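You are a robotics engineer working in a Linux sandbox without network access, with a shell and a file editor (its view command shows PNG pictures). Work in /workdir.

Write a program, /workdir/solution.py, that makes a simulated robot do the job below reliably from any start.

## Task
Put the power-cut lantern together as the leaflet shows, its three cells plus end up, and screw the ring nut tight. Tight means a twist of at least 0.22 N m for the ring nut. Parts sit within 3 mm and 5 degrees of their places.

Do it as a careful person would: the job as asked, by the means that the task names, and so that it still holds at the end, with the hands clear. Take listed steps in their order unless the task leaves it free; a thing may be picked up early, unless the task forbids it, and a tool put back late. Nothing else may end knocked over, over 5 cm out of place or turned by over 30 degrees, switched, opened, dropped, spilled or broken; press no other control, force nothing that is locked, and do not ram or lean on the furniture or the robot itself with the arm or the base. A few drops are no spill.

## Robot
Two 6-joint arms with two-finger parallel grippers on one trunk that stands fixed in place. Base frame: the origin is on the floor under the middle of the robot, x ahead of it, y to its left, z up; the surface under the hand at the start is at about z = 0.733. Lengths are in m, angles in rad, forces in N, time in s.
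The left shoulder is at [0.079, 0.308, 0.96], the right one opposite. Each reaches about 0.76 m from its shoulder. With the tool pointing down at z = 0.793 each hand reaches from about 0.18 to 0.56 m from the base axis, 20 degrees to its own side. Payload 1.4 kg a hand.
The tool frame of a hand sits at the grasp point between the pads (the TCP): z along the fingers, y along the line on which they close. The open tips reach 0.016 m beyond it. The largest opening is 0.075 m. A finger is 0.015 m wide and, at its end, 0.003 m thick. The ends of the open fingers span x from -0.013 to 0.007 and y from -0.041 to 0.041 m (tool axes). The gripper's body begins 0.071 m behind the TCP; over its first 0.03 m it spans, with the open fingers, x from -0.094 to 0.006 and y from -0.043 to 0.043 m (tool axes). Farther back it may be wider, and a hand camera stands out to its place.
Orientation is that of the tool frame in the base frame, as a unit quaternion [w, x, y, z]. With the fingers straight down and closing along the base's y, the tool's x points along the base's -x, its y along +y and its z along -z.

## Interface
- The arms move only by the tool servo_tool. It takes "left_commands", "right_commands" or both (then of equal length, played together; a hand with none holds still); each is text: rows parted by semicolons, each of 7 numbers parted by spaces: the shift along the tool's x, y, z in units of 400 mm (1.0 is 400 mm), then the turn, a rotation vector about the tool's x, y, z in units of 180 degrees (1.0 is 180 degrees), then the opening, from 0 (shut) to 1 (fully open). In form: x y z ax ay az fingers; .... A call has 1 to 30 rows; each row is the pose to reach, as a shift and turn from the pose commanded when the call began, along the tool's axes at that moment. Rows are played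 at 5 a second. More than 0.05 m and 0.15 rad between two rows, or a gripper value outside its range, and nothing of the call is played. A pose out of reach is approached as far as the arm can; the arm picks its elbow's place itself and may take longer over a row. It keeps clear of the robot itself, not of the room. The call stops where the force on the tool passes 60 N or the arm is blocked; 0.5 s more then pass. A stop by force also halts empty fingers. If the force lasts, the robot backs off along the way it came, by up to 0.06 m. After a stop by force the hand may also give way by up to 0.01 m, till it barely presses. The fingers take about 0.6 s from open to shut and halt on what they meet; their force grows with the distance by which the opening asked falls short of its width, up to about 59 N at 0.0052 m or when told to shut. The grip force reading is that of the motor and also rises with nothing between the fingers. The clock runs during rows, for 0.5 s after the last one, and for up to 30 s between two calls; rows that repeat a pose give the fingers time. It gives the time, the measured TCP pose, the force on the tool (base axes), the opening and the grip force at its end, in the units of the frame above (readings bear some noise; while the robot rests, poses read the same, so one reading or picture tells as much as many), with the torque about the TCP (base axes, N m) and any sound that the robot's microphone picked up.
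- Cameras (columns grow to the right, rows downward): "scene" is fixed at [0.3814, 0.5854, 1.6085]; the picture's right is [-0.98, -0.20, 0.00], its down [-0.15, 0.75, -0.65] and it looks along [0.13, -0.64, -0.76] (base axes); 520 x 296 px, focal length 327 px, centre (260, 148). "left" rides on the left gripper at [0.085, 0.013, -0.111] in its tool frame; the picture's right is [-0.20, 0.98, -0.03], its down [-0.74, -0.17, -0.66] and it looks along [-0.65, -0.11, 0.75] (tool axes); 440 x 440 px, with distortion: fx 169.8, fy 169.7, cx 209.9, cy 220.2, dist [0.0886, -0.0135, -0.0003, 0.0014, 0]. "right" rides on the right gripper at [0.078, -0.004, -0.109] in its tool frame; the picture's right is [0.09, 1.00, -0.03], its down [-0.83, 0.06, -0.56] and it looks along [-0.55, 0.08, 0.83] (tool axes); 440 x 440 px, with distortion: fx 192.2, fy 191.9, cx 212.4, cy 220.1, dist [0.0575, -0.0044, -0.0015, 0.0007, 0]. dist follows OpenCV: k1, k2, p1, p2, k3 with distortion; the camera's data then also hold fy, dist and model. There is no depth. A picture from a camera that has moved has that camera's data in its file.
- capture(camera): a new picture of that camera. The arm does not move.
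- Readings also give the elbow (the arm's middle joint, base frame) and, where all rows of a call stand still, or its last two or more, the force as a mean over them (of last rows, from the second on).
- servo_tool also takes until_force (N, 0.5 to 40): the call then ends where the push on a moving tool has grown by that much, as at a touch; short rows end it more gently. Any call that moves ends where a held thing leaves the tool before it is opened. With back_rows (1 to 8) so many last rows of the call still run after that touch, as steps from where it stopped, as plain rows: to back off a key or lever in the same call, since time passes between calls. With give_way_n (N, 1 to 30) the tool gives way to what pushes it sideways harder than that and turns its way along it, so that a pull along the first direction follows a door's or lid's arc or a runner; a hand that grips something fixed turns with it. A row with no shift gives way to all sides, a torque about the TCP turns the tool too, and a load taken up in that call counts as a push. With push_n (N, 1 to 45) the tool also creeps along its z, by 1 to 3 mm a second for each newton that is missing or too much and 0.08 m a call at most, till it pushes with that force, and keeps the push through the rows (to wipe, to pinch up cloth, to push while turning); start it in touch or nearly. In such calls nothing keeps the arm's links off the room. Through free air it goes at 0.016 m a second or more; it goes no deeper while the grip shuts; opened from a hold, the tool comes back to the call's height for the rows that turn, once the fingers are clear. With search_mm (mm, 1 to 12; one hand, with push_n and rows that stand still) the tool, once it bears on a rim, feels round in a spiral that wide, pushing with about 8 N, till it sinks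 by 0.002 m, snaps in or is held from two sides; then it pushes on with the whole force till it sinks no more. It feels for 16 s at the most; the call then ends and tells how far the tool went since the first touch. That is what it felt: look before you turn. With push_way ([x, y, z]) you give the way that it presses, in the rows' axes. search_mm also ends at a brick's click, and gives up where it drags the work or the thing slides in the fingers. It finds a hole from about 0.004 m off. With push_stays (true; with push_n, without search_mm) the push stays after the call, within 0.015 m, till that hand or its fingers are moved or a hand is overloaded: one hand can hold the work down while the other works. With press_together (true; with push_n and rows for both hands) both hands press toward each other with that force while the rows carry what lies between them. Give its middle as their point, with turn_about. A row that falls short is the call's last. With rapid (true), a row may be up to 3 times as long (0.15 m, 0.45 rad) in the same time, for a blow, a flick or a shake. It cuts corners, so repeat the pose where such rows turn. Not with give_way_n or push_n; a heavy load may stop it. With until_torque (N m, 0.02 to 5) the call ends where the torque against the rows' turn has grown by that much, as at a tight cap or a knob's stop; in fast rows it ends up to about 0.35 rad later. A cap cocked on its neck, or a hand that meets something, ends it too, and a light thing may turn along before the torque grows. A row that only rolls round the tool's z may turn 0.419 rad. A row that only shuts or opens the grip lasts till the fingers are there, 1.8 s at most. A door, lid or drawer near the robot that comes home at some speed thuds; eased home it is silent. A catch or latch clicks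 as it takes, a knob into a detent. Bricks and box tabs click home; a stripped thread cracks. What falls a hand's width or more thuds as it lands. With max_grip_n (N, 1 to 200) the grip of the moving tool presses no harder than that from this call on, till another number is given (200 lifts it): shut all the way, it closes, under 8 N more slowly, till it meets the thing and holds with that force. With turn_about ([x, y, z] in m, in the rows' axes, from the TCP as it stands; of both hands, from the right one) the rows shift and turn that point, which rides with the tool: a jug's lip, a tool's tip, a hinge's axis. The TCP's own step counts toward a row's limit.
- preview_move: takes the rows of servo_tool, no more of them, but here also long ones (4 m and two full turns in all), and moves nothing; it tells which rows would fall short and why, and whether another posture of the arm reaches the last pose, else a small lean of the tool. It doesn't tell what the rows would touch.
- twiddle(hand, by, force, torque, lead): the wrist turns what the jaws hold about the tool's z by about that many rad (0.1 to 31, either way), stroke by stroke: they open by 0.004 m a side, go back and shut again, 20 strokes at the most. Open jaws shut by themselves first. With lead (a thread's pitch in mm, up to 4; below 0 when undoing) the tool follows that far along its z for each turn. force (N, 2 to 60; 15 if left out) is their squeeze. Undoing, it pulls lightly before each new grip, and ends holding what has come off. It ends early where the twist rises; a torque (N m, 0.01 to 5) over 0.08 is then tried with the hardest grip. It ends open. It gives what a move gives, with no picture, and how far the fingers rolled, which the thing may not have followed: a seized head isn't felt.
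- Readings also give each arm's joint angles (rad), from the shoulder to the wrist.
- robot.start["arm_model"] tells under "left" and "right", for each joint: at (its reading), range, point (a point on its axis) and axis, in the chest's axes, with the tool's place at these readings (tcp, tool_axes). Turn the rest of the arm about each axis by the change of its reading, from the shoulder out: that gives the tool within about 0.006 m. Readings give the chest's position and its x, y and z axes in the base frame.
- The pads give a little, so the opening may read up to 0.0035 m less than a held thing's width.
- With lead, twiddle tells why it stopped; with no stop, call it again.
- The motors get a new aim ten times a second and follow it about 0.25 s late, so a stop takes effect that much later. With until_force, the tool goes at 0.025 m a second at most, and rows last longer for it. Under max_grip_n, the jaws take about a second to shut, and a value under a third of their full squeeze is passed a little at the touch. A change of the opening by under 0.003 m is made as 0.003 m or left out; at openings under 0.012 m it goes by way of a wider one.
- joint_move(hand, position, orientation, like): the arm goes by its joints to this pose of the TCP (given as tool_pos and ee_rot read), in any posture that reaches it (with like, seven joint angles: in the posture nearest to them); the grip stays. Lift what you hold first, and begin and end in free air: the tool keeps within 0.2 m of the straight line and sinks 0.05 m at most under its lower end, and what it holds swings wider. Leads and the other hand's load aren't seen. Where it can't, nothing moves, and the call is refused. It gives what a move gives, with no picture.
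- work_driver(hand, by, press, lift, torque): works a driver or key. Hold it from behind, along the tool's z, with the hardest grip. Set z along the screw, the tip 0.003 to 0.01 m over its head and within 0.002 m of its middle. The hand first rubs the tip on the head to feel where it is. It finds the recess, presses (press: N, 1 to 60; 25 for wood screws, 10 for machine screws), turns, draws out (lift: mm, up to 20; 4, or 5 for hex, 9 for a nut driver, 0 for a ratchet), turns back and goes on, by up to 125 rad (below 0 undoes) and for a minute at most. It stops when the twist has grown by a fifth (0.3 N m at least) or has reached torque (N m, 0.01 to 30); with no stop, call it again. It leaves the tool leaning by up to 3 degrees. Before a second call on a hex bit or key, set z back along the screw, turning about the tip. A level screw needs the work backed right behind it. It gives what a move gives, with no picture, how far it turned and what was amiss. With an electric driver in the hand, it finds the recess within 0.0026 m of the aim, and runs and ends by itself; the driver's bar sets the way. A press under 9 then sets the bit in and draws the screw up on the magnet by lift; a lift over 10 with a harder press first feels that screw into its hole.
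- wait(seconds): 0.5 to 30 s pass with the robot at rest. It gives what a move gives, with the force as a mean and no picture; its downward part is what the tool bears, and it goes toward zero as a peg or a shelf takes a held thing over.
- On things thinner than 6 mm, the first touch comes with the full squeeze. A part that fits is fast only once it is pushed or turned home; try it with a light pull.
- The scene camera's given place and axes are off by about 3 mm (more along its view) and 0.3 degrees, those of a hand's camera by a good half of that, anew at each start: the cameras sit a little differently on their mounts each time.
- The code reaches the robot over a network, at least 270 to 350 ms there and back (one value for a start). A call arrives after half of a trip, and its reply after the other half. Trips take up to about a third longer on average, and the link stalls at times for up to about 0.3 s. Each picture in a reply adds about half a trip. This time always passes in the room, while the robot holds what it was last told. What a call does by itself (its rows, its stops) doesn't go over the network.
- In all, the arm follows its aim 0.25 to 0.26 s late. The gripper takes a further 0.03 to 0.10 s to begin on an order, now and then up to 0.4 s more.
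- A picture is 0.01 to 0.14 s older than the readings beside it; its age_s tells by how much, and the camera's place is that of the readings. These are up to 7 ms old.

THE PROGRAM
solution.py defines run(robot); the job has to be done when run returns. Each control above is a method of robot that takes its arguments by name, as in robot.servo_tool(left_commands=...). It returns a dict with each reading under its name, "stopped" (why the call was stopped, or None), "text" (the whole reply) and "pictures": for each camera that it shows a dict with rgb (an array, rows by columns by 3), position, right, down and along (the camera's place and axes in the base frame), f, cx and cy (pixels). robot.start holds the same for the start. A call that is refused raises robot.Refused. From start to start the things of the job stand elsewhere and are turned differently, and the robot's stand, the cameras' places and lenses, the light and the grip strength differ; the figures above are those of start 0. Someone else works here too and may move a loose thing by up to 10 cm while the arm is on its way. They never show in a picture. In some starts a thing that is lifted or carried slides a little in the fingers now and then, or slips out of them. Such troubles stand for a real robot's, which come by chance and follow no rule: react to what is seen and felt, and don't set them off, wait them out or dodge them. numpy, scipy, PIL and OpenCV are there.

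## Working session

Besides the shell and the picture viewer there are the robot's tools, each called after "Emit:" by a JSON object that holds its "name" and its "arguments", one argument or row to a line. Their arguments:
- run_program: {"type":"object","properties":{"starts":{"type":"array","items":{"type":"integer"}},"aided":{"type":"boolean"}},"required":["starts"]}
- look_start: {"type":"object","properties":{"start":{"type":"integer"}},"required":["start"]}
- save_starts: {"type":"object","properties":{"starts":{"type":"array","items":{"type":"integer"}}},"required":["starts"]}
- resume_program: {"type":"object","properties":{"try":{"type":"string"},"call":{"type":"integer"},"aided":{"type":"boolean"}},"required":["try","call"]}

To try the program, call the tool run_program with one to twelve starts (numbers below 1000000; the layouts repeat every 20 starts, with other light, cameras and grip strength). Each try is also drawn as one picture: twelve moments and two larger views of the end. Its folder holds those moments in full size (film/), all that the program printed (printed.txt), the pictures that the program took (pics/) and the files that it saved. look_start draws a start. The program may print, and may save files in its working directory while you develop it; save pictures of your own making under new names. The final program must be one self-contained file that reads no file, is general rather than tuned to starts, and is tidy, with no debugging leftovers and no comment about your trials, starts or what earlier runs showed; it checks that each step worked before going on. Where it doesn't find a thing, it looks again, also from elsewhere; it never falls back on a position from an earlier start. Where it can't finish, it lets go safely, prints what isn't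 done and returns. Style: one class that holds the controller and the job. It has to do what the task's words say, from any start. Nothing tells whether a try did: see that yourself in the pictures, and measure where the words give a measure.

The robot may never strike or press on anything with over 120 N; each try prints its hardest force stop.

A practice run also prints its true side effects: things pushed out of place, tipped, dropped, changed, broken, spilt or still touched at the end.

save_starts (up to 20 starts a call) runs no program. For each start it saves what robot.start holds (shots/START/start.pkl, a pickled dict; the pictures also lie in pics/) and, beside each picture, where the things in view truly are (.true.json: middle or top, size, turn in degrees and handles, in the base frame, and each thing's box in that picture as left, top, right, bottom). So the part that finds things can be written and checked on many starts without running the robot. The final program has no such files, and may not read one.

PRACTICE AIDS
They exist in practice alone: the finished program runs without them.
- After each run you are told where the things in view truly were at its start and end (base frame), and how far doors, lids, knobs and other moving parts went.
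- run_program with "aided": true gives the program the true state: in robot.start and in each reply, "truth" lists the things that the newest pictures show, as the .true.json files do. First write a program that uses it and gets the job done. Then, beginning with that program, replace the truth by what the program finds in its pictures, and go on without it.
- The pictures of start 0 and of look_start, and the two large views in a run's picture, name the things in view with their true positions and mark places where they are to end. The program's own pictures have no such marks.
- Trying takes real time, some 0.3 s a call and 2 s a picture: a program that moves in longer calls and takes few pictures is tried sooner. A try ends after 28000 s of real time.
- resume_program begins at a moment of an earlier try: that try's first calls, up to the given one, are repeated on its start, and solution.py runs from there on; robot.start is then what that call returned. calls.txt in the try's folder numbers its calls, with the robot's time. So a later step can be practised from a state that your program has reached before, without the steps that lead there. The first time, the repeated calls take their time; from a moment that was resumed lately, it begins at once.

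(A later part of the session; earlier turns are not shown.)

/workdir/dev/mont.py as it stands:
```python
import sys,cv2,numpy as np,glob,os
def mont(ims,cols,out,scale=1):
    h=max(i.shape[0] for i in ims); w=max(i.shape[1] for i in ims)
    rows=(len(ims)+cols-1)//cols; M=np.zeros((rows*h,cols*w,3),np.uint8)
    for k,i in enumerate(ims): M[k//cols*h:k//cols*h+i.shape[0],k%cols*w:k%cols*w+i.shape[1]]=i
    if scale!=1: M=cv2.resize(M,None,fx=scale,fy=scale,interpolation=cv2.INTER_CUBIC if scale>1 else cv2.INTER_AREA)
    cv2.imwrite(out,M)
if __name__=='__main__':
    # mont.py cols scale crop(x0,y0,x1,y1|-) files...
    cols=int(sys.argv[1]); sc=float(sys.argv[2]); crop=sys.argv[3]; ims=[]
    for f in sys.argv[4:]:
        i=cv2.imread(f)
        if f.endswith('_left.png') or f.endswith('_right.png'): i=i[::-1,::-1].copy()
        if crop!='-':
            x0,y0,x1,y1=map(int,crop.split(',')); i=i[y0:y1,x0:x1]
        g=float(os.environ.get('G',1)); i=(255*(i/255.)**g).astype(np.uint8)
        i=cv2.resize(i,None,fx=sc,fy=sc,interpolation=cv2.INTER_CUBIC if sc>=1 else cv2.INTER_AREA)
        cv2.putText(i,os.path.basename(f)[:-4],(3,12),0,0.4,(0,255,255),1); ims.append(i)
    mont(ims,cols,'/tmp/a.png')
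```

```bash
cd /workdir; cat > dev/truth.py <<'E'
import json,pickle,numpy as np
def truth(s):
    th={}
    for c in ['scene','left','right']:
        for t in json.load(open(f'/workdir/shots/{s}/pics/000_{c}.true.json'))['things']:
            th[(t['name'],tuple(t['centre']))]=t
    return list(th.values())
def start(s): return pickle.load(open(f'/workdir/shots/{s}/start.pkl','rb'))
E
cd dev; python3 -c "
from truth import *
from scipy.spatial.transform import Rotation as Rot
np.set_printoptions(precision=3,suppress=True)
for l in range(20):
  for s in (l,l+20):
    o=''
    for t in truth(s):
        c=t['centre']; dl=np.hypot(c[0]-.06,c[1]-.3); dr=np.hypot(c[0]-.06,c[1]+.3)
        if t['name']=='leaflet': continue
        o+=' %s %2d/%2d%s'%(t['name'].split()[-1][:3],dl*100,dr*100,'' if t['tilt']==0 else 't%d'%t['tilt'])
    print('%2d'%s,o)
A=[]
for s in range(40):
    d=start(s)
    for h in ('left','right'):
        p=d['pictures'][h]; R=Rot.from_quat(d[h+'_ee_rot'],scalar_first=True).as_matrix()
        A.append(np.r_[R.T@(p['position']-d[h+'_tool_pos']),R.T@p['along'],R.T@p['right'],p['f'],p['cx'],p['cy'],p['dist'][:2],p['rgb'].shape[0]])
A=np.array(A); print(A.min(0),A.mean(0),A.max(0),sep='\n')
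"
```

```text
 0  bas 64/51 cel 58/42 cel 82/43 cel 44/71 hou 59/66 tow 35/57 glo 56/36 hoo 80/52 nut 42/51t90
20  bas 64/51 cel 58/42 cel 82/43 cel 44/71 hou 59/66 tow 35/57 glo 56/36 hoo 80/52 nut 42/51t90
 1  bas 68/78 cel 47/57 cel 38/71 cel 37/84 hou 49/89 tow 56/59 glo 57/48 hoo 81/70 nut 50/52t90
21  bas 68/78 cel 47/57 cel 38/71 cel 37/84 hou 49/89 tow 56/59 glo 57/48 hoo 81/70 nut 50/52t90
 2  bas 58/54 cel 42/57 cel 61/23 cel 79/40 hou 54/69 tow 40/69 glo 36/51 hoo 67/48 nut 46/36t90
22  bas 58/54 cel 42/57 cel 61/23 cel 79/40 hou 54/69 tow 40/69 glo 36/51 hoo 67/48 nut 46/36t90
 3  bas 70/62 cel 61/40 cel 42/41 cel 84/55 hou 49/52 tow 79/64 glo 45/60 hoo 96/64 nut 65/50t90
23  bas 70/62 cel 61/40 cel 42/41 cel 84/55 hou 49/52 tow 79/64 glo 45/60 hoo 96/64 nut 65/50t90
 4  bas 60/57 cel 50/51 cel 56/42 cel 66/32 hou 46/60 tow 50/44 glo 27/60 hoo 82/55 nut 73/54t90
24  bas 60/57 cel 50/51 cel 56/42 cel 66/32 hou 46/60 tow 50/44 glo 27/60 hoo 82/55 nut 73/54t90
 5  bas 72/27 cel 58/43 cel 83/39 cel 43/66 hou 53/60 tow 39/49 glo 65/36 hoo 69/46 nut 78/41t90
25  bas 72/27 cel 58/43 cel 83/39 cel 43/66 hou 53/60 tow 39/49 glo 65/36 hoo 69/46 nut 78/41t90
 6  bas 63/43 cel 54/53 cel 42/64 cel 73/33 hou 67/65 tow 81/33 glo 56/72 hoo 83/44 nut 53/44t90
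26  bas 63/43 cel 54/53 cel 42/64 cel 73/33 hou 67/65 tow 81/33 glo 56/72 hoo 83/44 nut 53/44t90
 7  bas 52/57 cel 55/41 cel 29/63 cel 60/46 hou 48/79 tow 52/70 glo 70/50 hoo 76/63 nut 66/72t90
27  bas 52/57 cel 55/41 cel 29/63 cel 60/46 hou 48/79 tow 52/70 glo 70/50 hoo 76/63 nut 66/72t90
 8  bas 54/50 cel 61/70 cel 39/63 cel 47/66 hou 40/71 tow 64/47 glo 69/73 hoo 74/66 nut 63/42t90
28  bas 54/50 cel 61/70 cel 39/63 cel 47/66 hou 40/71 tow 64/47 glo 69/73 hoo 74/66 nut 63/42t90
 9  bas 66/65 cel 48/47 cel 84/58 cel 40/45 hou 46/62 tow 59/47 glo 36/71 hoo 84/71 nut 58/43t90
29  bas 66/65 cel 48/47 cel 84/58 cel 40/45 hou 46/62 tow 59/47 glo 36/71 hoo 84/71 nut 58/43t90
10  bas 57/66 cel 44/47 cel 60/49 cel 81/62 hou 43/68 tow 31/57 glo 33/43 hoo 71/64 nut 70/51t90
30  bas 57/66 cel 44/47 cel 60/49 cel 81/62 hou 43/68 tow 31/57 glo 33/43 hoo 71/64 nut 70/51t90
11  bas 65/59 cel 71/52 cel 54/49 cel 47/56 hou 48/72 tow 54/61 glo 51/42 hoo 83/70 nut 66/40t90
31  bas 65/59 cel 71/52 cel 54/49 cel 47/56 hou 48/72 tow 54/61 glo 51/42 hoo 83/70 nut 66/40t90
12  bas 48/46 cel 39/64 cel 44/64 cel 50/83 hou 57/69 tow 45/20 glo 30/48 hoo 57/30 nut 68/44t90
32  bas 48/46 cel 39/64 cel 44/64 cel 50/83 hou 57/69 tow 45/20 glo 30/48 hoo 57/30 nut 68/44t90
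13  bas 65/52 cel 50/64 cel 70/45 cel 64/35 hou 61/69 tow 50/51 glo 43/58 hoo 53/40 nut 78/50t90
33  bas 65/52 cel 50/64 cel 70/45 cel 64/35 hou 61/69 tow 50/51 glo 43/58 hoo 53/40 nut 78/50t90
14  bas 59/58 cel 51/41 cel 36/70 cel 64/39 hou 49/64 tow 36/57 glo 53/33 hoo 71/50 nut 72/40t90
34  bas 59/58 cel 51/41 cel 36/70 cel 64/39 hou 49/64 tow 36/57 glo 53/33 hoo 71/50 nut 72/40t90
15  bas 65/63 cel 72/38 cel 45/57 cel 86/47 hou 50/41 tow 33/61 glo 59/37 hoo 76/53 nut 87/55t90
35  bas 65/63 cel 72/38 cel 45/57 cel 86/47 hou 50/41 tow 33/61 glo 59/37 hoo 76/53 nut 87/55t90
16  bas 47/55 cel 61/53 cel 57/79 cel 36/81 hou 47/81 tow 40/68 glo 63/48 hoo 67/67 nut 54/48t90
36  bas 47/55 cel 61/53 cel 57/79 cel 36/81 hou 47/81 tow 40/68 glo 63/48 hoo 67/67 nut 54/48t90
17  bas 66/50 cel 60/54 cel 36/63 cel 69/71 hou 58/64 tow 42/71 glo 45/60 hoo 46/49 nut 55/45t90
37  bas 66/50 cel 60/54 cel 36/63 cel 69/71 hou 58/64 tow 42/71 glo 45/60 hoo 46/49 nut 55/45t90
18  bas 70/68 cel 78/43 cel 53/49 cel 50/68 hou 68/80 tow 66/45 glo 75/46 hoo 82/58 nut 58/37t90
38  bas 70/68 cel 78/43 cel 53/49 cel 50/68 hou 68/80 tow 66/45 glo 75/46 hoo 82/58 nut 58/37t90
19  bas 64/73 cel 48/74 cel 53/75 cel 42/66 hou 45/79 tow 57/91 glo 52/55 hoo 82/72 nut 32/71t90
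39  bas 64/73 cel 48/74 cel 53/75 cel 42/66 hou 45/79 tow 57/91 glo 52/55 hoo 82/72 nut 32/71t90
[  0.074  -0.012  -0.112  -0.677  -0.123   0.734  -0.199   0.979  -0.102
 153.2   206.8   206.8     0.012  -0.04  440.   ]
[  0.081   0.     -0.109  -0.606  -0.002   0.791  -0.008   0.992  -0.004
 183.694 220.234 220.05    0.053  -0.011 440.   ]
[  0.088   0.013  -0.105  -0.534   0.127   0.839   0.197   1.      0.115
 218.9   233.2   233.2     0.091   0.01  440.   ]
```

```bash
cd /workdir; cat > dev/lib.py <<'E'
import numpy as np, pickle, time
from scipy.spatial.transform import Rotation as Rot
np.set_printoptions(precision=4,suppress=True,linewidth=170)
DOWN=np.diag([-1.,1,-1])
def rv(w):
    a=np.sqrt(w[0]*w[0]+w[1]*w[1]+w[2]*w[2])
    K=np.array([[0,-w[2],w[1]],[w[2],0,-w[0]],[-w[1],w[0],0.]])
    if a<1e-9: return np.eye(3)+K
    return np.eye(3)+np.sin(a)/a*K+(1-np.cos(a))/a**2*K@K
def lg(R): return Rot.from_matrix(R).as_rotvec()
def ori(yaw,tilt): return rv([0,0,np.radians(yaw)])@rv([0,-np.radians(tilt),0])@DOWN
def pose(r,h): return np.array(r[h+'_tool_pos']), Rot.from_quat(r[h+'_ee_rot'],scalar_first=True).as_matrix()
IDX=[0,1,3,4,5,6]
class Kin:
    def __init__(s,start,h):
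        m=start['arm_model'][h]; c=np.array([0,0,0.9602]); s.h=h
        s.at=np.array(m['at'])[IDX]; s.rng=np.array(m['range'])[IDX]; s.pt=np.array(m['point'])[IDX]+c
        s.ax=np.array(m['axis'])[IDX]; s.ax/=np.linalg.norm(s.ax,axis=1)[:,None]
        s.tcp=np.array(m['tcp'])+c; s.R=Rot.from_matrix(np.array(m['tool_axes']).T).as_matrix()
    def fk(s,q,full=False):
        R=np.eye(3); t=np.zeros(3); P=[];A=[]
        for i in range(6):
            P.append(R@s.pt[i]+t); A.append(R@s.ax[i])
            r=rv(s.ax[i]*(q[i]-s.at[i])); t=t+R@(s.pt[i]-r@s.pt[i]); R=R@r
        p=R@s.tcp+t
        if full: return p,R@s.R,np.array(P),np.array(A)
        return p,R@s.R
    def jac(s,q):
        p,R,P,A=s.fk(q,True); return np.vstack([np.cross(A,p-P).T,A.T])
    def ik(s,p,R,q):
        q=np.array(q,float)
        for k in range(60):
            p1,R1,P,A=s.fk(q,True); e=np.r_[p-p1,0.2*lg(R@R1.T)]
            if np.abs(e).max()<1e-6: break
            J=np.vstack([np.cross(A,p1-P).T,0.2*A.T]); d=np.linalg.solve(J.T@J+1e-5*np.eye(6),J.T@e)
            q=np.clip(q+d*min(1,0.3/np.abs(d).max()),s.rng[:,0],s.rng[:,1])
        return q,np.abs(e).max()
    def read(s,r):
        return s.ik(*pose(r,s.h),np.array(r[s.h+'_joint angles'])[IDX])[0]
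class Bot:
    def __init__(s,robot):
        s.robot=robot; s.r=robot.start; s.kin={h:Kin(robot.start,h) for h in('left','right')}
        s.cmd={h:pose(s.r,h) for h in s.kin}; s.qc={h:s.kin[h].read(s.r) for h in s.kin}; s.g={h:1. for h in s.kin}; s.log=[]; s.pics=[]
    def q(s,h): return s.kin[h].read(s.r)
    def play(s,h,qs,g=None,**kw):
        if g is not None: s.g[h]=g
        p0,R0=s.cmd[h]; rows=[]
        for q in qs:
            p,R=s.kin[h].fk(q); rows.append(np.r_[R0.T@(p-p0)/0.4,lg(R0.T@R)/np.pi,s.g[h]])
        s.r=s.robot.servo_tool(**{h+'_commands':';'.join(' '.join('%.7f'%v for v in row) for row in rows)},**kw)
        s.cmd[h]=(p,R); s.qc[h]=np.array(qs[-1])
        s.log.append(dict(h=h,qs=np.array(qs),q=s.q(h),r={k:v for k,v in s.r.items() if k!='pictures'}))
        if s.r['stopped']: print('STOP',s.r['stopped'])
        return s.r
    def line(s,h,p,R,g=None,**kw):
        p0,R0=s.cmd[h]; d=np.array(p)-p0; w=lg(R@R0.T); n=int(max(np.linalg.norm(d)/0.03,np.linalg.norm(w)/0.1))+1
        q=s.qc[h]; qs=[]
        for k in range(1,n+1):
            q,e=s.kin[h].ik(p0+d*k/n,rv(w*k/n)@R0,q); qs.append(q)
        if e>1e-3: print('unreach',h,p,e)
        return s.play(h,qs+[q],g,**kw)
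    def snap(s,c,tag=''):
        r=s.robot.capture(camera=c); s.pics.append(dict(cam=c,tag=tag,pic=r['pictures'][c],truth=r.get('truth'),r={k:v for k,v in s.r.items() if k!='pictures'},qc=dict(s.qc))); return r
    def save(s): pickle.dump(dict(log=s.log,pics=s.pics,start=s.robot.start),open('data.pkl','wb'))
E
cat > solution.py <<'E'
import sys; sys.path.insert(0,'/workdir/dev')
from lib import *
def run(robot):
    b=Bot(robot); h='left'
    b.line(h,[0.5,0.15,0.98],ori(-25,40))
    q0=b.qc[h].copy()
    for k in list(range(0,14))+list(range(14,-14,-1))+list(range(-14,8)):
        b.play(h,[q0+0.005*k]*2)
    for k in range(4):
        b.play(h,[b.qc[h]]*10)
    b.save()
E
```

```text
(no output)
```

Emit:
{"name": "run_program", "arguments": {
  "starts": [0,1]
}}

```text
start 0: the program ran to its end; ended at 95 s after 69 calls; force stops 0; side effects: none; picture: runs/005_start0/film.png
truly, at the start (base frame, m): lantern base middle [0.545, -0.124, 0.825], turned 152.0 degrees; dry cell middle [0.451, -0.133, 0.764], turned 83.0 degrees; dry cell middle [0.476, -0.409, 0.764], turned 24.0 degrees; dry cell middle [0.499, 0.269, 0.764], turned 141.0 degrees; battery housing middle [0.612, 0.074, 0.772], turned -55.0 degrees; light tower middle [0.389, 0.17, 0.758], turned 128.0 degrees; lantern globe middle [0.396, -0.155, 0.767], turned -84.0 degrees; lantern hood middle [0.587, -0.309, 0.747], turned -175.0 degrees; ring nut middle [0.419, 0.072, 0.747], turned -102.0 degrees
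truly, at the end (base frame, m): lantern base middle [0.545, -0.124, 0.825], turned 152.0 degrees; dry cell middle [0.451, -0.133, 0.764], turned 83.0 degrees; dry cell middle [0.476, -0.409, 0.764], turned 24.0 degrees; dry cell middle [0.499, 0.269, 0.764], turned 141.0 degrees; battery housing middle [0.612, 0.074, 0.772], turned -55.0 degrees; light tower middle [0.389, 0.17, 0.758], turned 128.0 degrees; lantern globe middle [0.396, -0.155, 0.767], turned -84.0 degrees; lantern hood middle [0.587, -0.309, 0.747], turned -175.0 degrees; ring nut middle [0.419, 0.072, 0.747], turned -102.0 degrees; leaflet middle [0.855, -0.001, 0.866], turned -108.0 degrees

start 1: the program ran to its end; ended at 95 s after 69 calls; force stops 0; side effects: none; picture: runs/005_start1/film.png
truly, at the start (base frame, m): lantern base middle [0.718, 0.124, 0.828], turned -55.0 degrees; dry cell middle [0.487, 0.083, 0.766], turned -30.0 degrees; dry cell middle [0.44, 0.31, 0.766], turned 4.0 degrees; dry cell middle [0.396, 0.474, 0.766], turned 84.0 degrees; battery housing middle [0.526, 0.467, 0.775], turned -80.0 degrees; light tower middle [0.551, 0.029, 0.761], turned 170.0 degrees; lantern globe middle [0.495, -0.079, 0.77], turned -13.0 degrees; lantern hood middle [0.743, -0.143, 0.75], turned -5.0 degrees; ring nut middle [0.478, 0.011, 0.75], turned -21.0 degrees
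truly, at the end (base frame, m): lantern base middle [0.718, 0.124, 0.828], turned -55.0 degrees; dry cell middle [0.487, 0.083, 0.766], turned -30.0 degrees; dry cell middle [0.44, 0.31, 0.766], turned 4.0 degrees; dry cell middle [0.396, 0.474, 0.766], turned 84.0 degrees; battery housing middle [0.526, 0.467, 0.775], turned -80.0 degrees; light tower middle [0.551, 0.029, 0.761], turned 170.0 degrees; lantern globe middle [0.495, -0.079, 0.77], turned -13.0 degrees; lantern hood middle [0.743, -0.143, 0.75], turned -5.0 degrees; ring nut middle [0.478, 0.011, 0.75], turned -21.0 degrees
```

```bash
cd /workdir/dev; cat > plot.py <<'E'
import numpy as np,cv2
COL=[(200,0,0),(0,0,220),(0,150,0),(0,140,220),(180,0,180),(120,120,0),(0,0,0)]
def plot(series,title='',w=420,h=280,line=True):
    im=np.full((h,w,3),255,np.uint8)
    X=np.concatenate([np.asarray(s[0],float) for s in series]);Y=np.concatenate([np.asarray(s[1],float) for s in series])
    x0,x1,y0,y1=X.min(),X.max()+1e-9,Y.min(),Y.max()+1e-9
    f=lambda x,y:(int(45+(x-x0)/(x1-x0)*(w-55)),int(h-20-(y-y0)/(y1-y0)*(h-40)))
    for lo,hi,ax in((x0,x1,0),(y0,y1,1)):
        st=10**np.floor(np.log10((hi-lo)/2)); st*= 5 if (hi-lo)/st>15 else 2 if (hi-lo)/st>7 else 1
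        for v in np.arange(np.ceil(lo/st),hi/st)*st:
            a,b=(f(v,y0),f(v,y1)) if ax==0 else (f(x0,v),f(x1,v))
            cv2.line(im,a,b,(225,225,225)); cv2.putText(im,'%g'%round(v,6),(a[0]-10,h-5) if ax==0 else (2,a[1]+4),0,0.35,(0,0,0))
    for k,(x,y) in enumerate(series):
        P=[f(a,b) for a,b in zip(x,y)]
        if line: cv2.polylines(im,[np.array(P)],False,COL[k%7],1,cv2.LINE_AA)
        for p in P: cv2.circle(im,p,2,COL[k%7],-1)
    cv2.putText(im,title,(50,12),0,0.45,(0,0,0)); return im
E
python3 -c "
from lib import *; from plot import *; from mont import mont
D=[pickle.load(open(f'../runs/005_start{s}/data.pkl','rb'))['log'][1:] for s in (0,1)]
ims=[]
for j in range(6):
    ims.append(plot([([1000*(l['qs'][-1][j]-L[0]['qs'][-1][j]) for l in L],[1000*(l['q'][j]-L[0]['qs'][-1][j]) for l in L]) for L in D],'j%d'%j))
k=Kin(pickle.load(open(f'../runs/005_start0/data.pkl','rb'))['start'],'left')
for j in range(6):
    ims.append(plot([([1000*(l['qs'][-1][j]-l['q'][j]) for l in L],[(k.jac(l['q']).T@np.r_[l['r']['left_wrist_force'],l['r']['left_moment']])[j] for l in L]) for L in D],'tau j%d'%j))
mont(ims,3,'/tmp/a.png'); print(D[0][-1]['r']['text'])
"
```

```text
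clock: 94.8
left_tool_pos: [0.4898, 0.1422, 0.9648]
left_ee_rot: [0.311, 0.208, 0.924, -0.074]
left_wrist_force: [-0.2, 1.3, 1.0]
left_mean force: [-0.3, 0.74, 1.1]
left_moment: [-0.05, -0.1, -0.11]
left_width: 0.075
left_gripper_force: 0.1
left_joint angles: [0.333, 0.297, 0.0, 1.63, 0.565, 1.499, -0.084]
left_elbow: [0.1521, 0.2679, 1.2122]
right_tool_pos: [0.3027, -0.2543, 1.0091]
right_ee_rot: [0.006, -0.004, 1.0, 0.01]
right_wrist_force: [-0.5, -0.8, -0.6]
right_mean force: [0.01, 0.08, 0.04]
right_moment: [-0.03, -0.02, -0.01]
right_width: 0.075
right_gripper_force: 0.0
right_joint angles: [0.148, 0.059, 0.0, 1.648, 1.419, 1.553, 0.141]
right_elbow: [0.095, -0.295, 1.2242]
left joints allow a turn about the tool's z of: [1.92, -2.094]
chest position: [-0.0001, 0.0, 0.9602]
chest axes: [[1.0, 0.0, 0.0], [0.0, 1.0, 0.0], [0.0, 0.0, 1.0]]
```

View /tmp/a.png

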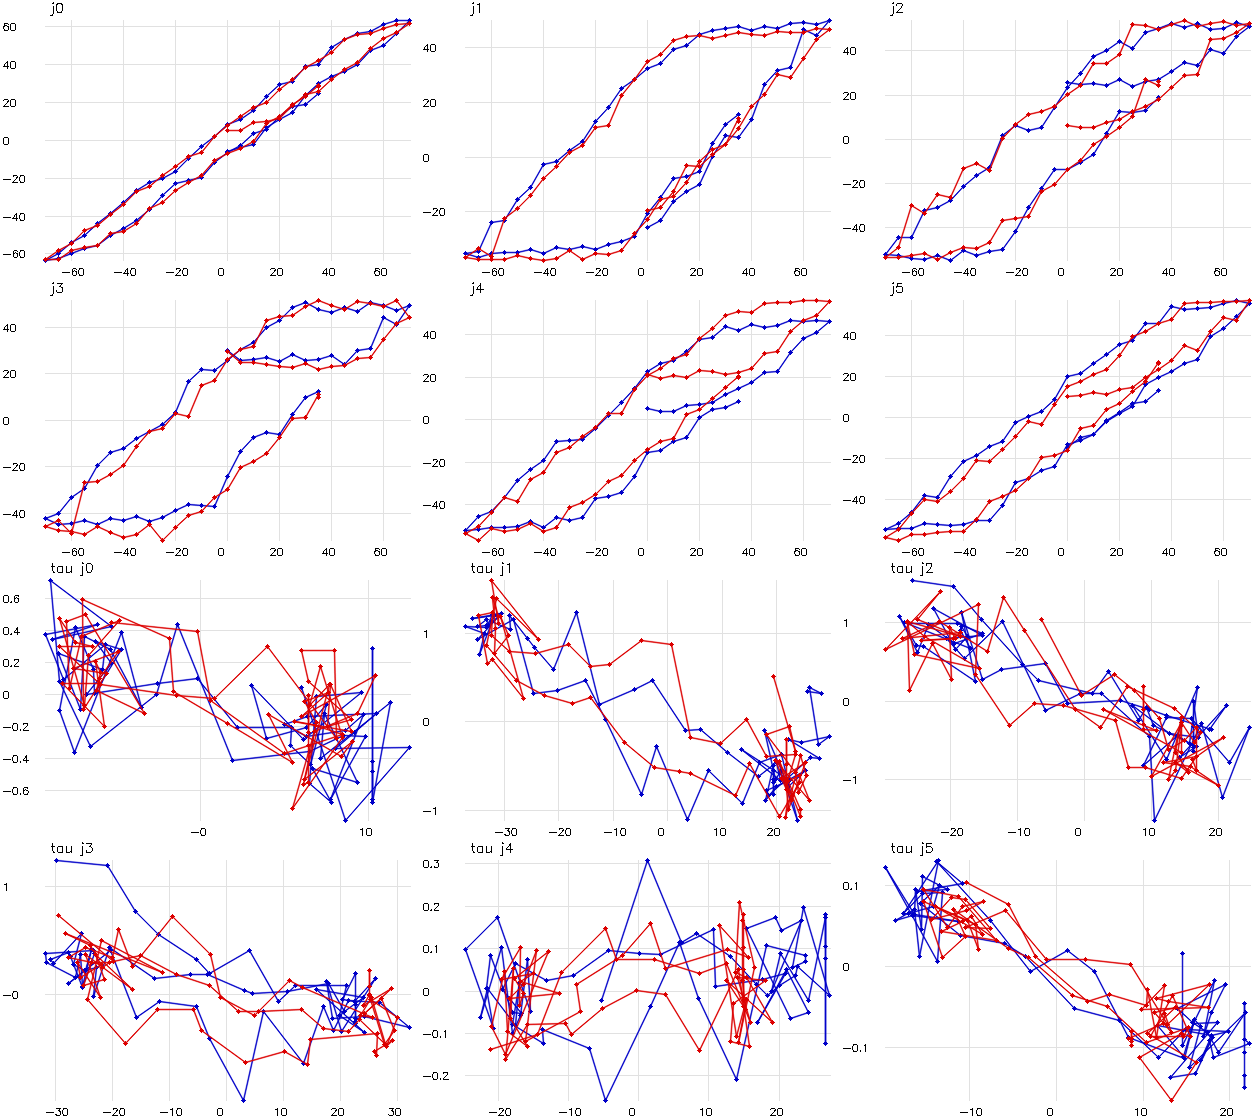

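```bash
cd /workdir/dev; python3 -c "
from lib import *; from plot import *; from mont import mont
d=pickle.load(open(f'../runs/005_start0/data.pkl','rb')); L=d['log'][1:]; k=Kin(d['start'],'left')
q0=L[0]['qs'][-1]
for l in L[10:45]+L[-6:]:
    qr=np.array(l['r']['left_joint angles'])[IDX]; p,R=k.fk(qr); P,Q=pose(l['r'],'left')
    print(int(round(1000*(l['qs'][-1][0]-q0[0]))),np.round(1000*(qr-q0)),np.round(1000*(l['q']-qr),1),np.round(1000*(P-p),1),np.round(1000*lg(Q@R.T),1))
"
```

```text
50 [41. 32. 33. 31. 26. 30.] [-0.2 -0.4  0.5 -0.6 -3.5 -1.9] [-0.1 -0.4  0.1] [-1.9  0.  -3.3]
55 [48. 34. 42. 31. 33. 40.] [-0.2 -1.6 -0.9 -0.1 -1.7 -0.4] [ 0.2 -0.2  1. ] [-2.  -2.  -1.1]
60 [52. 44. 42. 43. 38. 42.] [-1.3  2.2 -2.9  1.5 -0.1  1.3] [ 0.6  0.3 -0.1] [-0.4  1.1  2.3]
65 [55. 44. 45. 43. 40. 47.] [ 2.   0.2  1.6 -1.8  1.1  2. ] [-0.3 -0.7 -0.5] [-0.1  0.1  0.3]
70 [64. 50. 50. 50. 45. 54.] [ 0.  -0.1  1.2 -0.5  1.   1.2] [-0.2  0.2 -0.3] [0.5 0.5 1.5]
65 [64. 50. 50. 50. 47. 56.] [-0.4 -1.9  3.1 -2.7 -0.4  0.6] [-0.2  0.1 -0. ] [-1.1 -1.1  0.7]
60 [62. 50. 50. 50. 47. 56.] [-0.2 -1.1  0.6 -0.4 -1.1 -0.5] [-0.1 -0.1  0.3] [-1.  -0.6 -0.9]
55 [59. 48. 50. 50. 45. 54.] [-0.9  0.7 -0.1  0.7  1.3 -0.3] [ 0.1  0.6 -0.4] [1.7 0.8 1.3]
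50 [57. 48. 50. 50. 45. 54.] [ 0.1 -1.3  2.9 -2.9 -0.9 -1.1] [-0.1 -0.1 -0.2] [-0.7 -1.2 -1.5]
45 [53. 48. 50. 50. 43. 53.] [ 0.9 -0.4  1.1 -1.5  0.1 -0.5] [-0.1 -0.4 -0.1] [ 0.  -0.9 -1.3]
40 [50. 48. 50. 50. 43. 53.] [-0.5 -2.1  2.7 -3.4  1.5  0.7] [0.2 0.4 0.2] [-0.1 -2.8  2. ]
35 [41. 48. 49. 50. 43. 47.] [-0.2 -0.5  1.5 -2.1 -1.1 -1.2] [ 0.1 -0.  -0.1] [-0.7 -1.  -1.4]
30 [39. 46. 49. 50. 43. 46.] [ 0.3  0.6 -0.3  0.7  0.6 -0.1] [-0.1 -0.  -0.2] [ 0.9  0.8 -0.1]
25 [32. 46. 40. 50. 40. 37.] [-0.3 -0.1  1.6 -1.4 -1.6  0.4] [-0.2 -0.1 -0.4] [-1.4  0.7 -0.1]
20 [31. 46. 40. 47. 38. 35.] [-1.2 -1.6  4.4 -3.9 -0.2  0.4] [-0.1  0.6 -0.5] [-0.7 -0.9  1.5]
15 [24. 41. 40. 40. 33. 30.] [-0.3 -0.4  0.3  0.  -1.2  0.5] [-0.1 -0.   0. ] [-1.2  0.4  0.1]
10 [17. 41. 35. 38. 28. 26.] [-0.8 -2.   2.9 -4.1 -0.5  0.2] [0.3 0.2 0.2] [-1.5 -2.8  0.7]
5 [11. 34. 29. 31. 26. 21.] [ 0.3 -0.1  1.3 -0.4  0.5  0.3] [-0.3 -0.  -0.4] [0.4 0.7 0.1]
0 [10. 32. 24. 26. 24. 19.] [-1.1  0.3 -0.4 -0.1 -1.6  0.7] [0.2 0.2 0. ] [-1.6  0.4  0.7]
-5 [ 1. 29. 12. 26. 14.  7.] [ 1.7 -0.8  2.8 -4.2  0.4  1.7] [-0.  -0.8 -0.2] [-1.3 -1.8 -0.1]
-10 [-3. 25.  5. 24.  8.  4.] [ 0.4 -0.1  0.5 -2.2 -0.1 -0.9] [ 0.3 -0.2  0.1] [-0.1 -1.9 -1.2]
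-15 [-8. 18.  5. 17.  3.  0.] [-1.1  0.1 -0.7  0.1 -1.3  0.4] [0.2 0.2 0.2] [-1.3 -0.1  0.6]
-20 [-15.  13.   3.   7.  -2.  -3.] [-1.  -0.3  3.6 -3.3 -2.3  0.5] [-0.1  0.1 -0.8] [-2.1  0.6 -0. ]
-25 [-20.   4.   3.  -2. -11. -12.] [ 0.2  1.5 -0.8  0.4  1.3  0.5] [ 0.2  0.1 -0.4] [1.  0.9 1. ]
-30 [-22.   4. -14.  -2. -11. -15.] [ 0.  -1.9  1.3 -2.6  0.9  0.7] [0.2 0.1 0.7] [-0.6 -3.   1.1]
-35 [-27.  -1. -20.  -6. -12. -21.] [ 0.9 -0.7  3.8 -1.4  1.6  2.3] [-0.6 -0.1 -0.9] [0.2 1.9 1.9]
-40 [-32.  -3. -23. -11. -21. -21.] [-0.1  0.1  1.7 -1.   1.5 -0.5] [-0.1  0.3 -0.6] [1.6 0.3 0.7]
-45 [-37. -11. -28. -14. -23. -28.] [-1.1 -0.4  0.7  0.2 -0.5 -0.5] [-0.1  0.5 -0.1] [0.1 0.5 0.4]
-50 [-43. -15. -33. -18. -30. -38.] [-0.2 -0.5  2.5 -1.3  0.9 -0.8] [-0.2  0.3 -0.6] [1.3 0.2 0.3]
-55 [-50. -22. -33. -28. -37. -38.] [ 0.2 -1.3  0.9 -1.2 -0.1 -0.1] [-0.  -0.1  0.4] [-0.5 -1.6 -0.3]
-60 [-53. -24. -46. -30. -44. -47.] [-0.3 -0.2  1.6 -2.8  0.6  1. ] [ 0.3  0.1 -0.1] [-0.6 -1.2  1.4]
-65 [-60. -34. -47. -37. -47. -52.] [ 0.8 -0.6  2.9 -2.9  1.3  0.4] [-0.1 -0.2 -0.5] [ 0.4 -0.6  0.4]
-70 [-62. -34. -54. -39. -51. -54.] [-0.7 -1.2  2.3 -3.1 -1.6 -0.4] [0.1 0.1 0.1] [-1.2 -1.8 -0.7]
-65 [-62. -36. -54. -44. -51. -54.] [ 0.1 -0.7  1.6 -0.4 -1.  -0. ] [-0.3 -0.1 -0.2] [-0.5  0.6 -0.8]
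-60 [-60. -36. -54. -44. -51. -54.] [ 0.7  0.5  0.1  0.   0.1 -0.1] [-0.1 -0.3 -0.2] [ 0.3  0.5 -0.6]
30 [20. 13. 12. 12.  7.  7.] [-0.8 -1.2  1.2 -2.2 -1.4  0.6] [0.2 0.1 0.3] [-2.1 -1.5  0.4]
35 [25. 15. 17. 13. 10. 14.] [ 0.3  0.4  2.  -0.4 -1.8 -0.8] [-0.5 -0.2 -0.9] [-0.3  2.2 -2. ]
35 [25. 15. 17. 13. 10. 14.] [ 0.3  0.4  2.  -0.4 -1.8 -0.8] [-0.5 -0.2 -0.9] [-0.3  2.2 -2. ]
35 [25. 15. 17. 13. 10. 14.] [ 0.3  0.4  2.  -0.4 -1.8 -0.8] [-0.5 -0.2 -0.9] [-0.3  2.2 -2. ]
35 [25. 15. 17. 13. 10. 14.] [ 0.3  0.4  2.  -0.4 -1.8 -0.8] [-0.5 -0.2 -0.9] [-0.3  2.2 -2. ]
35 [25. 15. 17. 13. 10. 14.] [ 0.3  0.4  2.  -0.4 -1.8 -0.8] [-0.5 -0.2 -0.9] [-0.3  2.2 -2. ]
```

```bash
cd /workdir; cat > solution.py <<'E'
import sys; sys.path.insert(0,'/workdir/dev')
from lib import *
def run(robot):
    b=Bot(robot); h='left'; rng=np.random.default_rng(1)
    b.line(h,[0.5,0.15,0.98],ori(-25,40))
    q0=b.qc[h].copy(); db=np.array([8,27,19,25,18,15])*1e-3
    for mode,n in (('A',1),('B',4),('C',12)):
        for k in range(30):
            q=b.q(h); t=q0+rng.uniform(-0.03,0.03,6); sg=np.sign(t-q)
            if n==1: qs=[t+sg*db]
            else: qs=[q+sg*db*0.9]+[q+(t-q)*i/n+sg*db for i in range(1,n+1)]
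            try: b.play(h,qs+qs[-1:],rapid=(n==1))
            except robot.Refused as e: print(e); continue
            b.log[-1].update(mode=mode,t=t,q0=q)
    for mode,amp in (('D',np.linspace(1.5,0.7,12)),('E',np.repeat(np.linspace(1.5,0.8,10),2))):
        for k in range(15):
            q=b.q(h); t=q0+rng.uniform(-0.01,0.01,6)
            qs=[t]+[t+db*a*(-1)**(i if mode=='D' else i//2)*np.array([1,1,-1,1,-1,1]) for i,a in enumerate(amp)]+[t]
            try: b.play(h,qs+qs[-1:])
            except robot.Refused as e: print(e); continue
            b.log[-1].update(mode=mode,t=t,q0=q)
    b.save()
E
```

```text
(no output)
```

Emit:
{"name": "run_program", "arguments": {
  "starts": [0],
  "aided": true
}}

```text
start 0: the program ran to its end; ended at 326 s after 121 calls; force stops 0; side effects: none; picture: runs/006_start0/film.png
truly, at the start (base frame, m): lantern base middle [0.545, -0.124, 0.825], turned 152.0 degrees; dry cell middle [0.451, -0.133, 0.764], turned 83.0 degrees; dry cell middle [0.476, -0.409, 0.764], turned 24.0 degrees; dry cell middle [0.499, 0.269, 0.764], turned 141.0 degrees; battery housing middle [0.612, 0.074, 0.772], turned -55.0 degrees; light tower middle [0.389, 0.17, 0.758], turned 128.0 degrees; lantern globe middle [0.396, -0.155, 0.767], turned -84.0 degrees; lantern hood middle [0.587, -0.309, 0.747], turned -175.0 degrees; ring nut middle [0.419, 0.072, 0.747], turned -102.0 degrees
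truly, at the end (base frame, m): lantern base middle [0.545, -0.124, 0.825], turned 152.0 degrees; dry cell middle [0.451, -0.133, 0.764], turned 83.0 degrees; dry cell middle [0.476, -0.409, 0.764], turned 24.0 degrees; dry cell middle [0.499, 0.269, 0.764], turned 141.0 degrees; battery housing middle [0.612, 0.074, 0.772], turned -55.0 degrees; light tower middle [0.389, 0.17, 0.758], turned 128.0 degrees; lantern globe middle [0.396, -0.155, 0.767], turned -84.0 degrees; lantern hood middle [0.587, -0.309, 0.747], turned -175.0 degrees; ring nut middle [0.419, 0.072, 0.747], turned -102.0 degrees; leaflet middle [0.855, -0.001, 0.866], turned -108.0 degrees
row 1 steps farther than a row can; nothing moved
row 1 steps farther than a row can; nothing moved
row 1 steps farther than a row can; nothing moved
row 1 steps farther than a row can; nothing moved
row 1 steps farther than a row can; nothing moved
row 1 steps farther than a row can; nothing moved
row 1 steps farther than a row can; nothing moved
```

```bash
cd /workdir/dev; R=$(ls -d ../runs/* | tail -1); echo $R; python3 -c "
from lib import *; from plot import *; from mont import mont
L=pickle.load(open('$R/data.pkl','rb'))['log'][1:]
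ims=[]
for j in range(6):
    ims.append(plot([([1000*(l['t'][j]-l['q0'][j]) for l in L if l['mode']==m],[1000*(l['q'][j]-l['t'][j]) for l in L if l['mode']==m]) for m in 'ABCDE'],'j%d A blue B red C green D orange E pink'%j,line=False))
mont(ims,3,'/tmp/a.png')
for m in 'ABCDE':
    e=np.array([l['q']-l['t'] for l in L if l['mode']==m])*1000; print(m,e.mean(0).round(1),e.std(0).round(1))
"
```

```text
../runs/006_start0
A [ 1.6 -2.9  7.3  1.1  1.   1.5] [ 5.6  8.5 10.7  6.4  5.1  3.8]
B [-0.2  4.3  2.4  1.7 -1.5  0.4] [2.1 2.8 4.8 5.5 3.3 2.3]
C [ 0.5  3.   5.4 -0.  -1.2  0.1] [2.3 2.4 4.3 4.1 3.6 2.6]
D [ 2.  13.6  4.5  9.9 -3.7  5.5] [1.9 5.4 2.5 5.4 4.4 5.7]
E [ 2.3  0.9  8.7 -1.6 -0.5  1.2] [1.8 4.9 5.7 4.5 2.  2.1]
```

View /tmp/a.png

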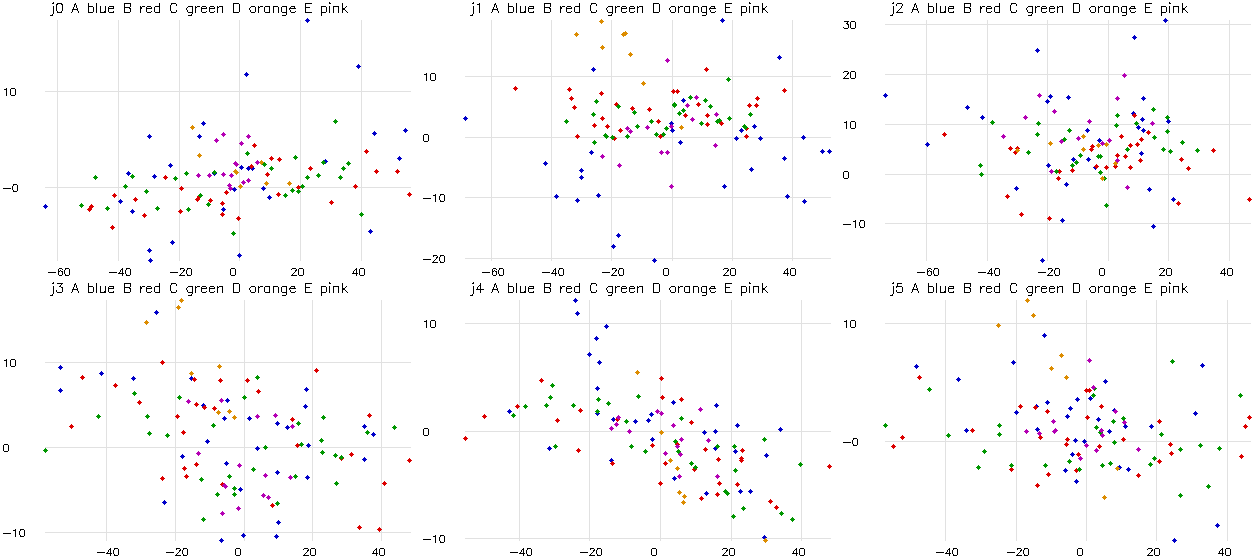

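```bash
cd /workdir/dev; R=$(ls -d ../runs/* | tail -1); echo $R; python3 -c "
from lib import *; from plot import *; from mont import mont
d=pickle.load(open('$R/data.pkl','rb'));L=d['log'][1:]; k=Kin(d['start'],'left')
for m in 'BC':
    LL=[l for l in L if l['mode']==m]
    e=np.array([l['q']-l['qs'][-1] for l in LL]); S=np.array([np.sign(l['t']-l['q0']) for l in LL])
    r=e.copy()
    for j in range(6):
        A=np.c_[np.ones(len(e)),S[:,j]]; c=np.linalg.lstsq(A,e[:,j],rcond=None)[0]; r[:,j]-=A@c; print(j,(c*1000).round(1),(r[:,j].std()*1000).round(1))
    print(np.corrcoef(r.T).round(2))
    x=r@k.jac(LL[0]['q']).T*1000; print(x.std(0))
"
```

```text
../runs/006_start0
0 [-0.1 -6.5] 1.5
1 [  4.3 -26.4] 2.8
2 [  2.3 -17.7] 4.7
3 [  1.4 -26.7] 5.2
4 [ -1.2 -19.3] 3.1
5 [  0.4 -14.8] 2.3
[[ 1.   -0.23  0.41 -0.12  0.58  0.35]
 [-0.23  1.   -0.6   0.46 -0.17  0.15]
 [ 0.41 -0.6   1.   -0.73  0.07 -0.06]
 [-0.12  0.46 -0.73  1.    0.07  0.11]
 [ 0.58 -0.17  0.07  0.07  1.    0.36]
 [ 0.35  0.15 -0.06  0.11  0.36  1.  ]]
[0.8598 0.5357 1.2004 2.5154 4.2514 2.5345]
0 [ 0.4 -6.9] 2.0
1 [  3.  -25.8] 2.0
2 [  5.9 -16.8] 3.8
3 [ -0.  -24.6] 4.1
4 [ -1.1 -20.7] 2.4
5 [  0.  -14.7] 2.6
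[[ 1.    0.23  0.17 -0.03  0.64  0.49]
 [ 0.23  1.   -0.54  0.38  0.44  0.31]
 [ 0.17 -0.54  1.   -0.58 -0.08 -0.1 ]
 [-0.03  0.38 -0.58  1.   -0.    0.03]
 [ 0.64  0.44 -0.08 -0.    1.    0.52]
 [ 0.49  0.31 -0.1   0.03  0.52  1.  ]]
[0.8686 0.7081 1.0738 2.1224 3.7349 2.3797]
```

```bash
cd /workdir; python3 dev/mont.py 5 0.8 - $(for s in 2 3 4 5 7 8 10 12 14 15; do echo shots/$s/pics/000_left.png shots/$s/pics/000_right.png; done)
```

```text
(no output)
```

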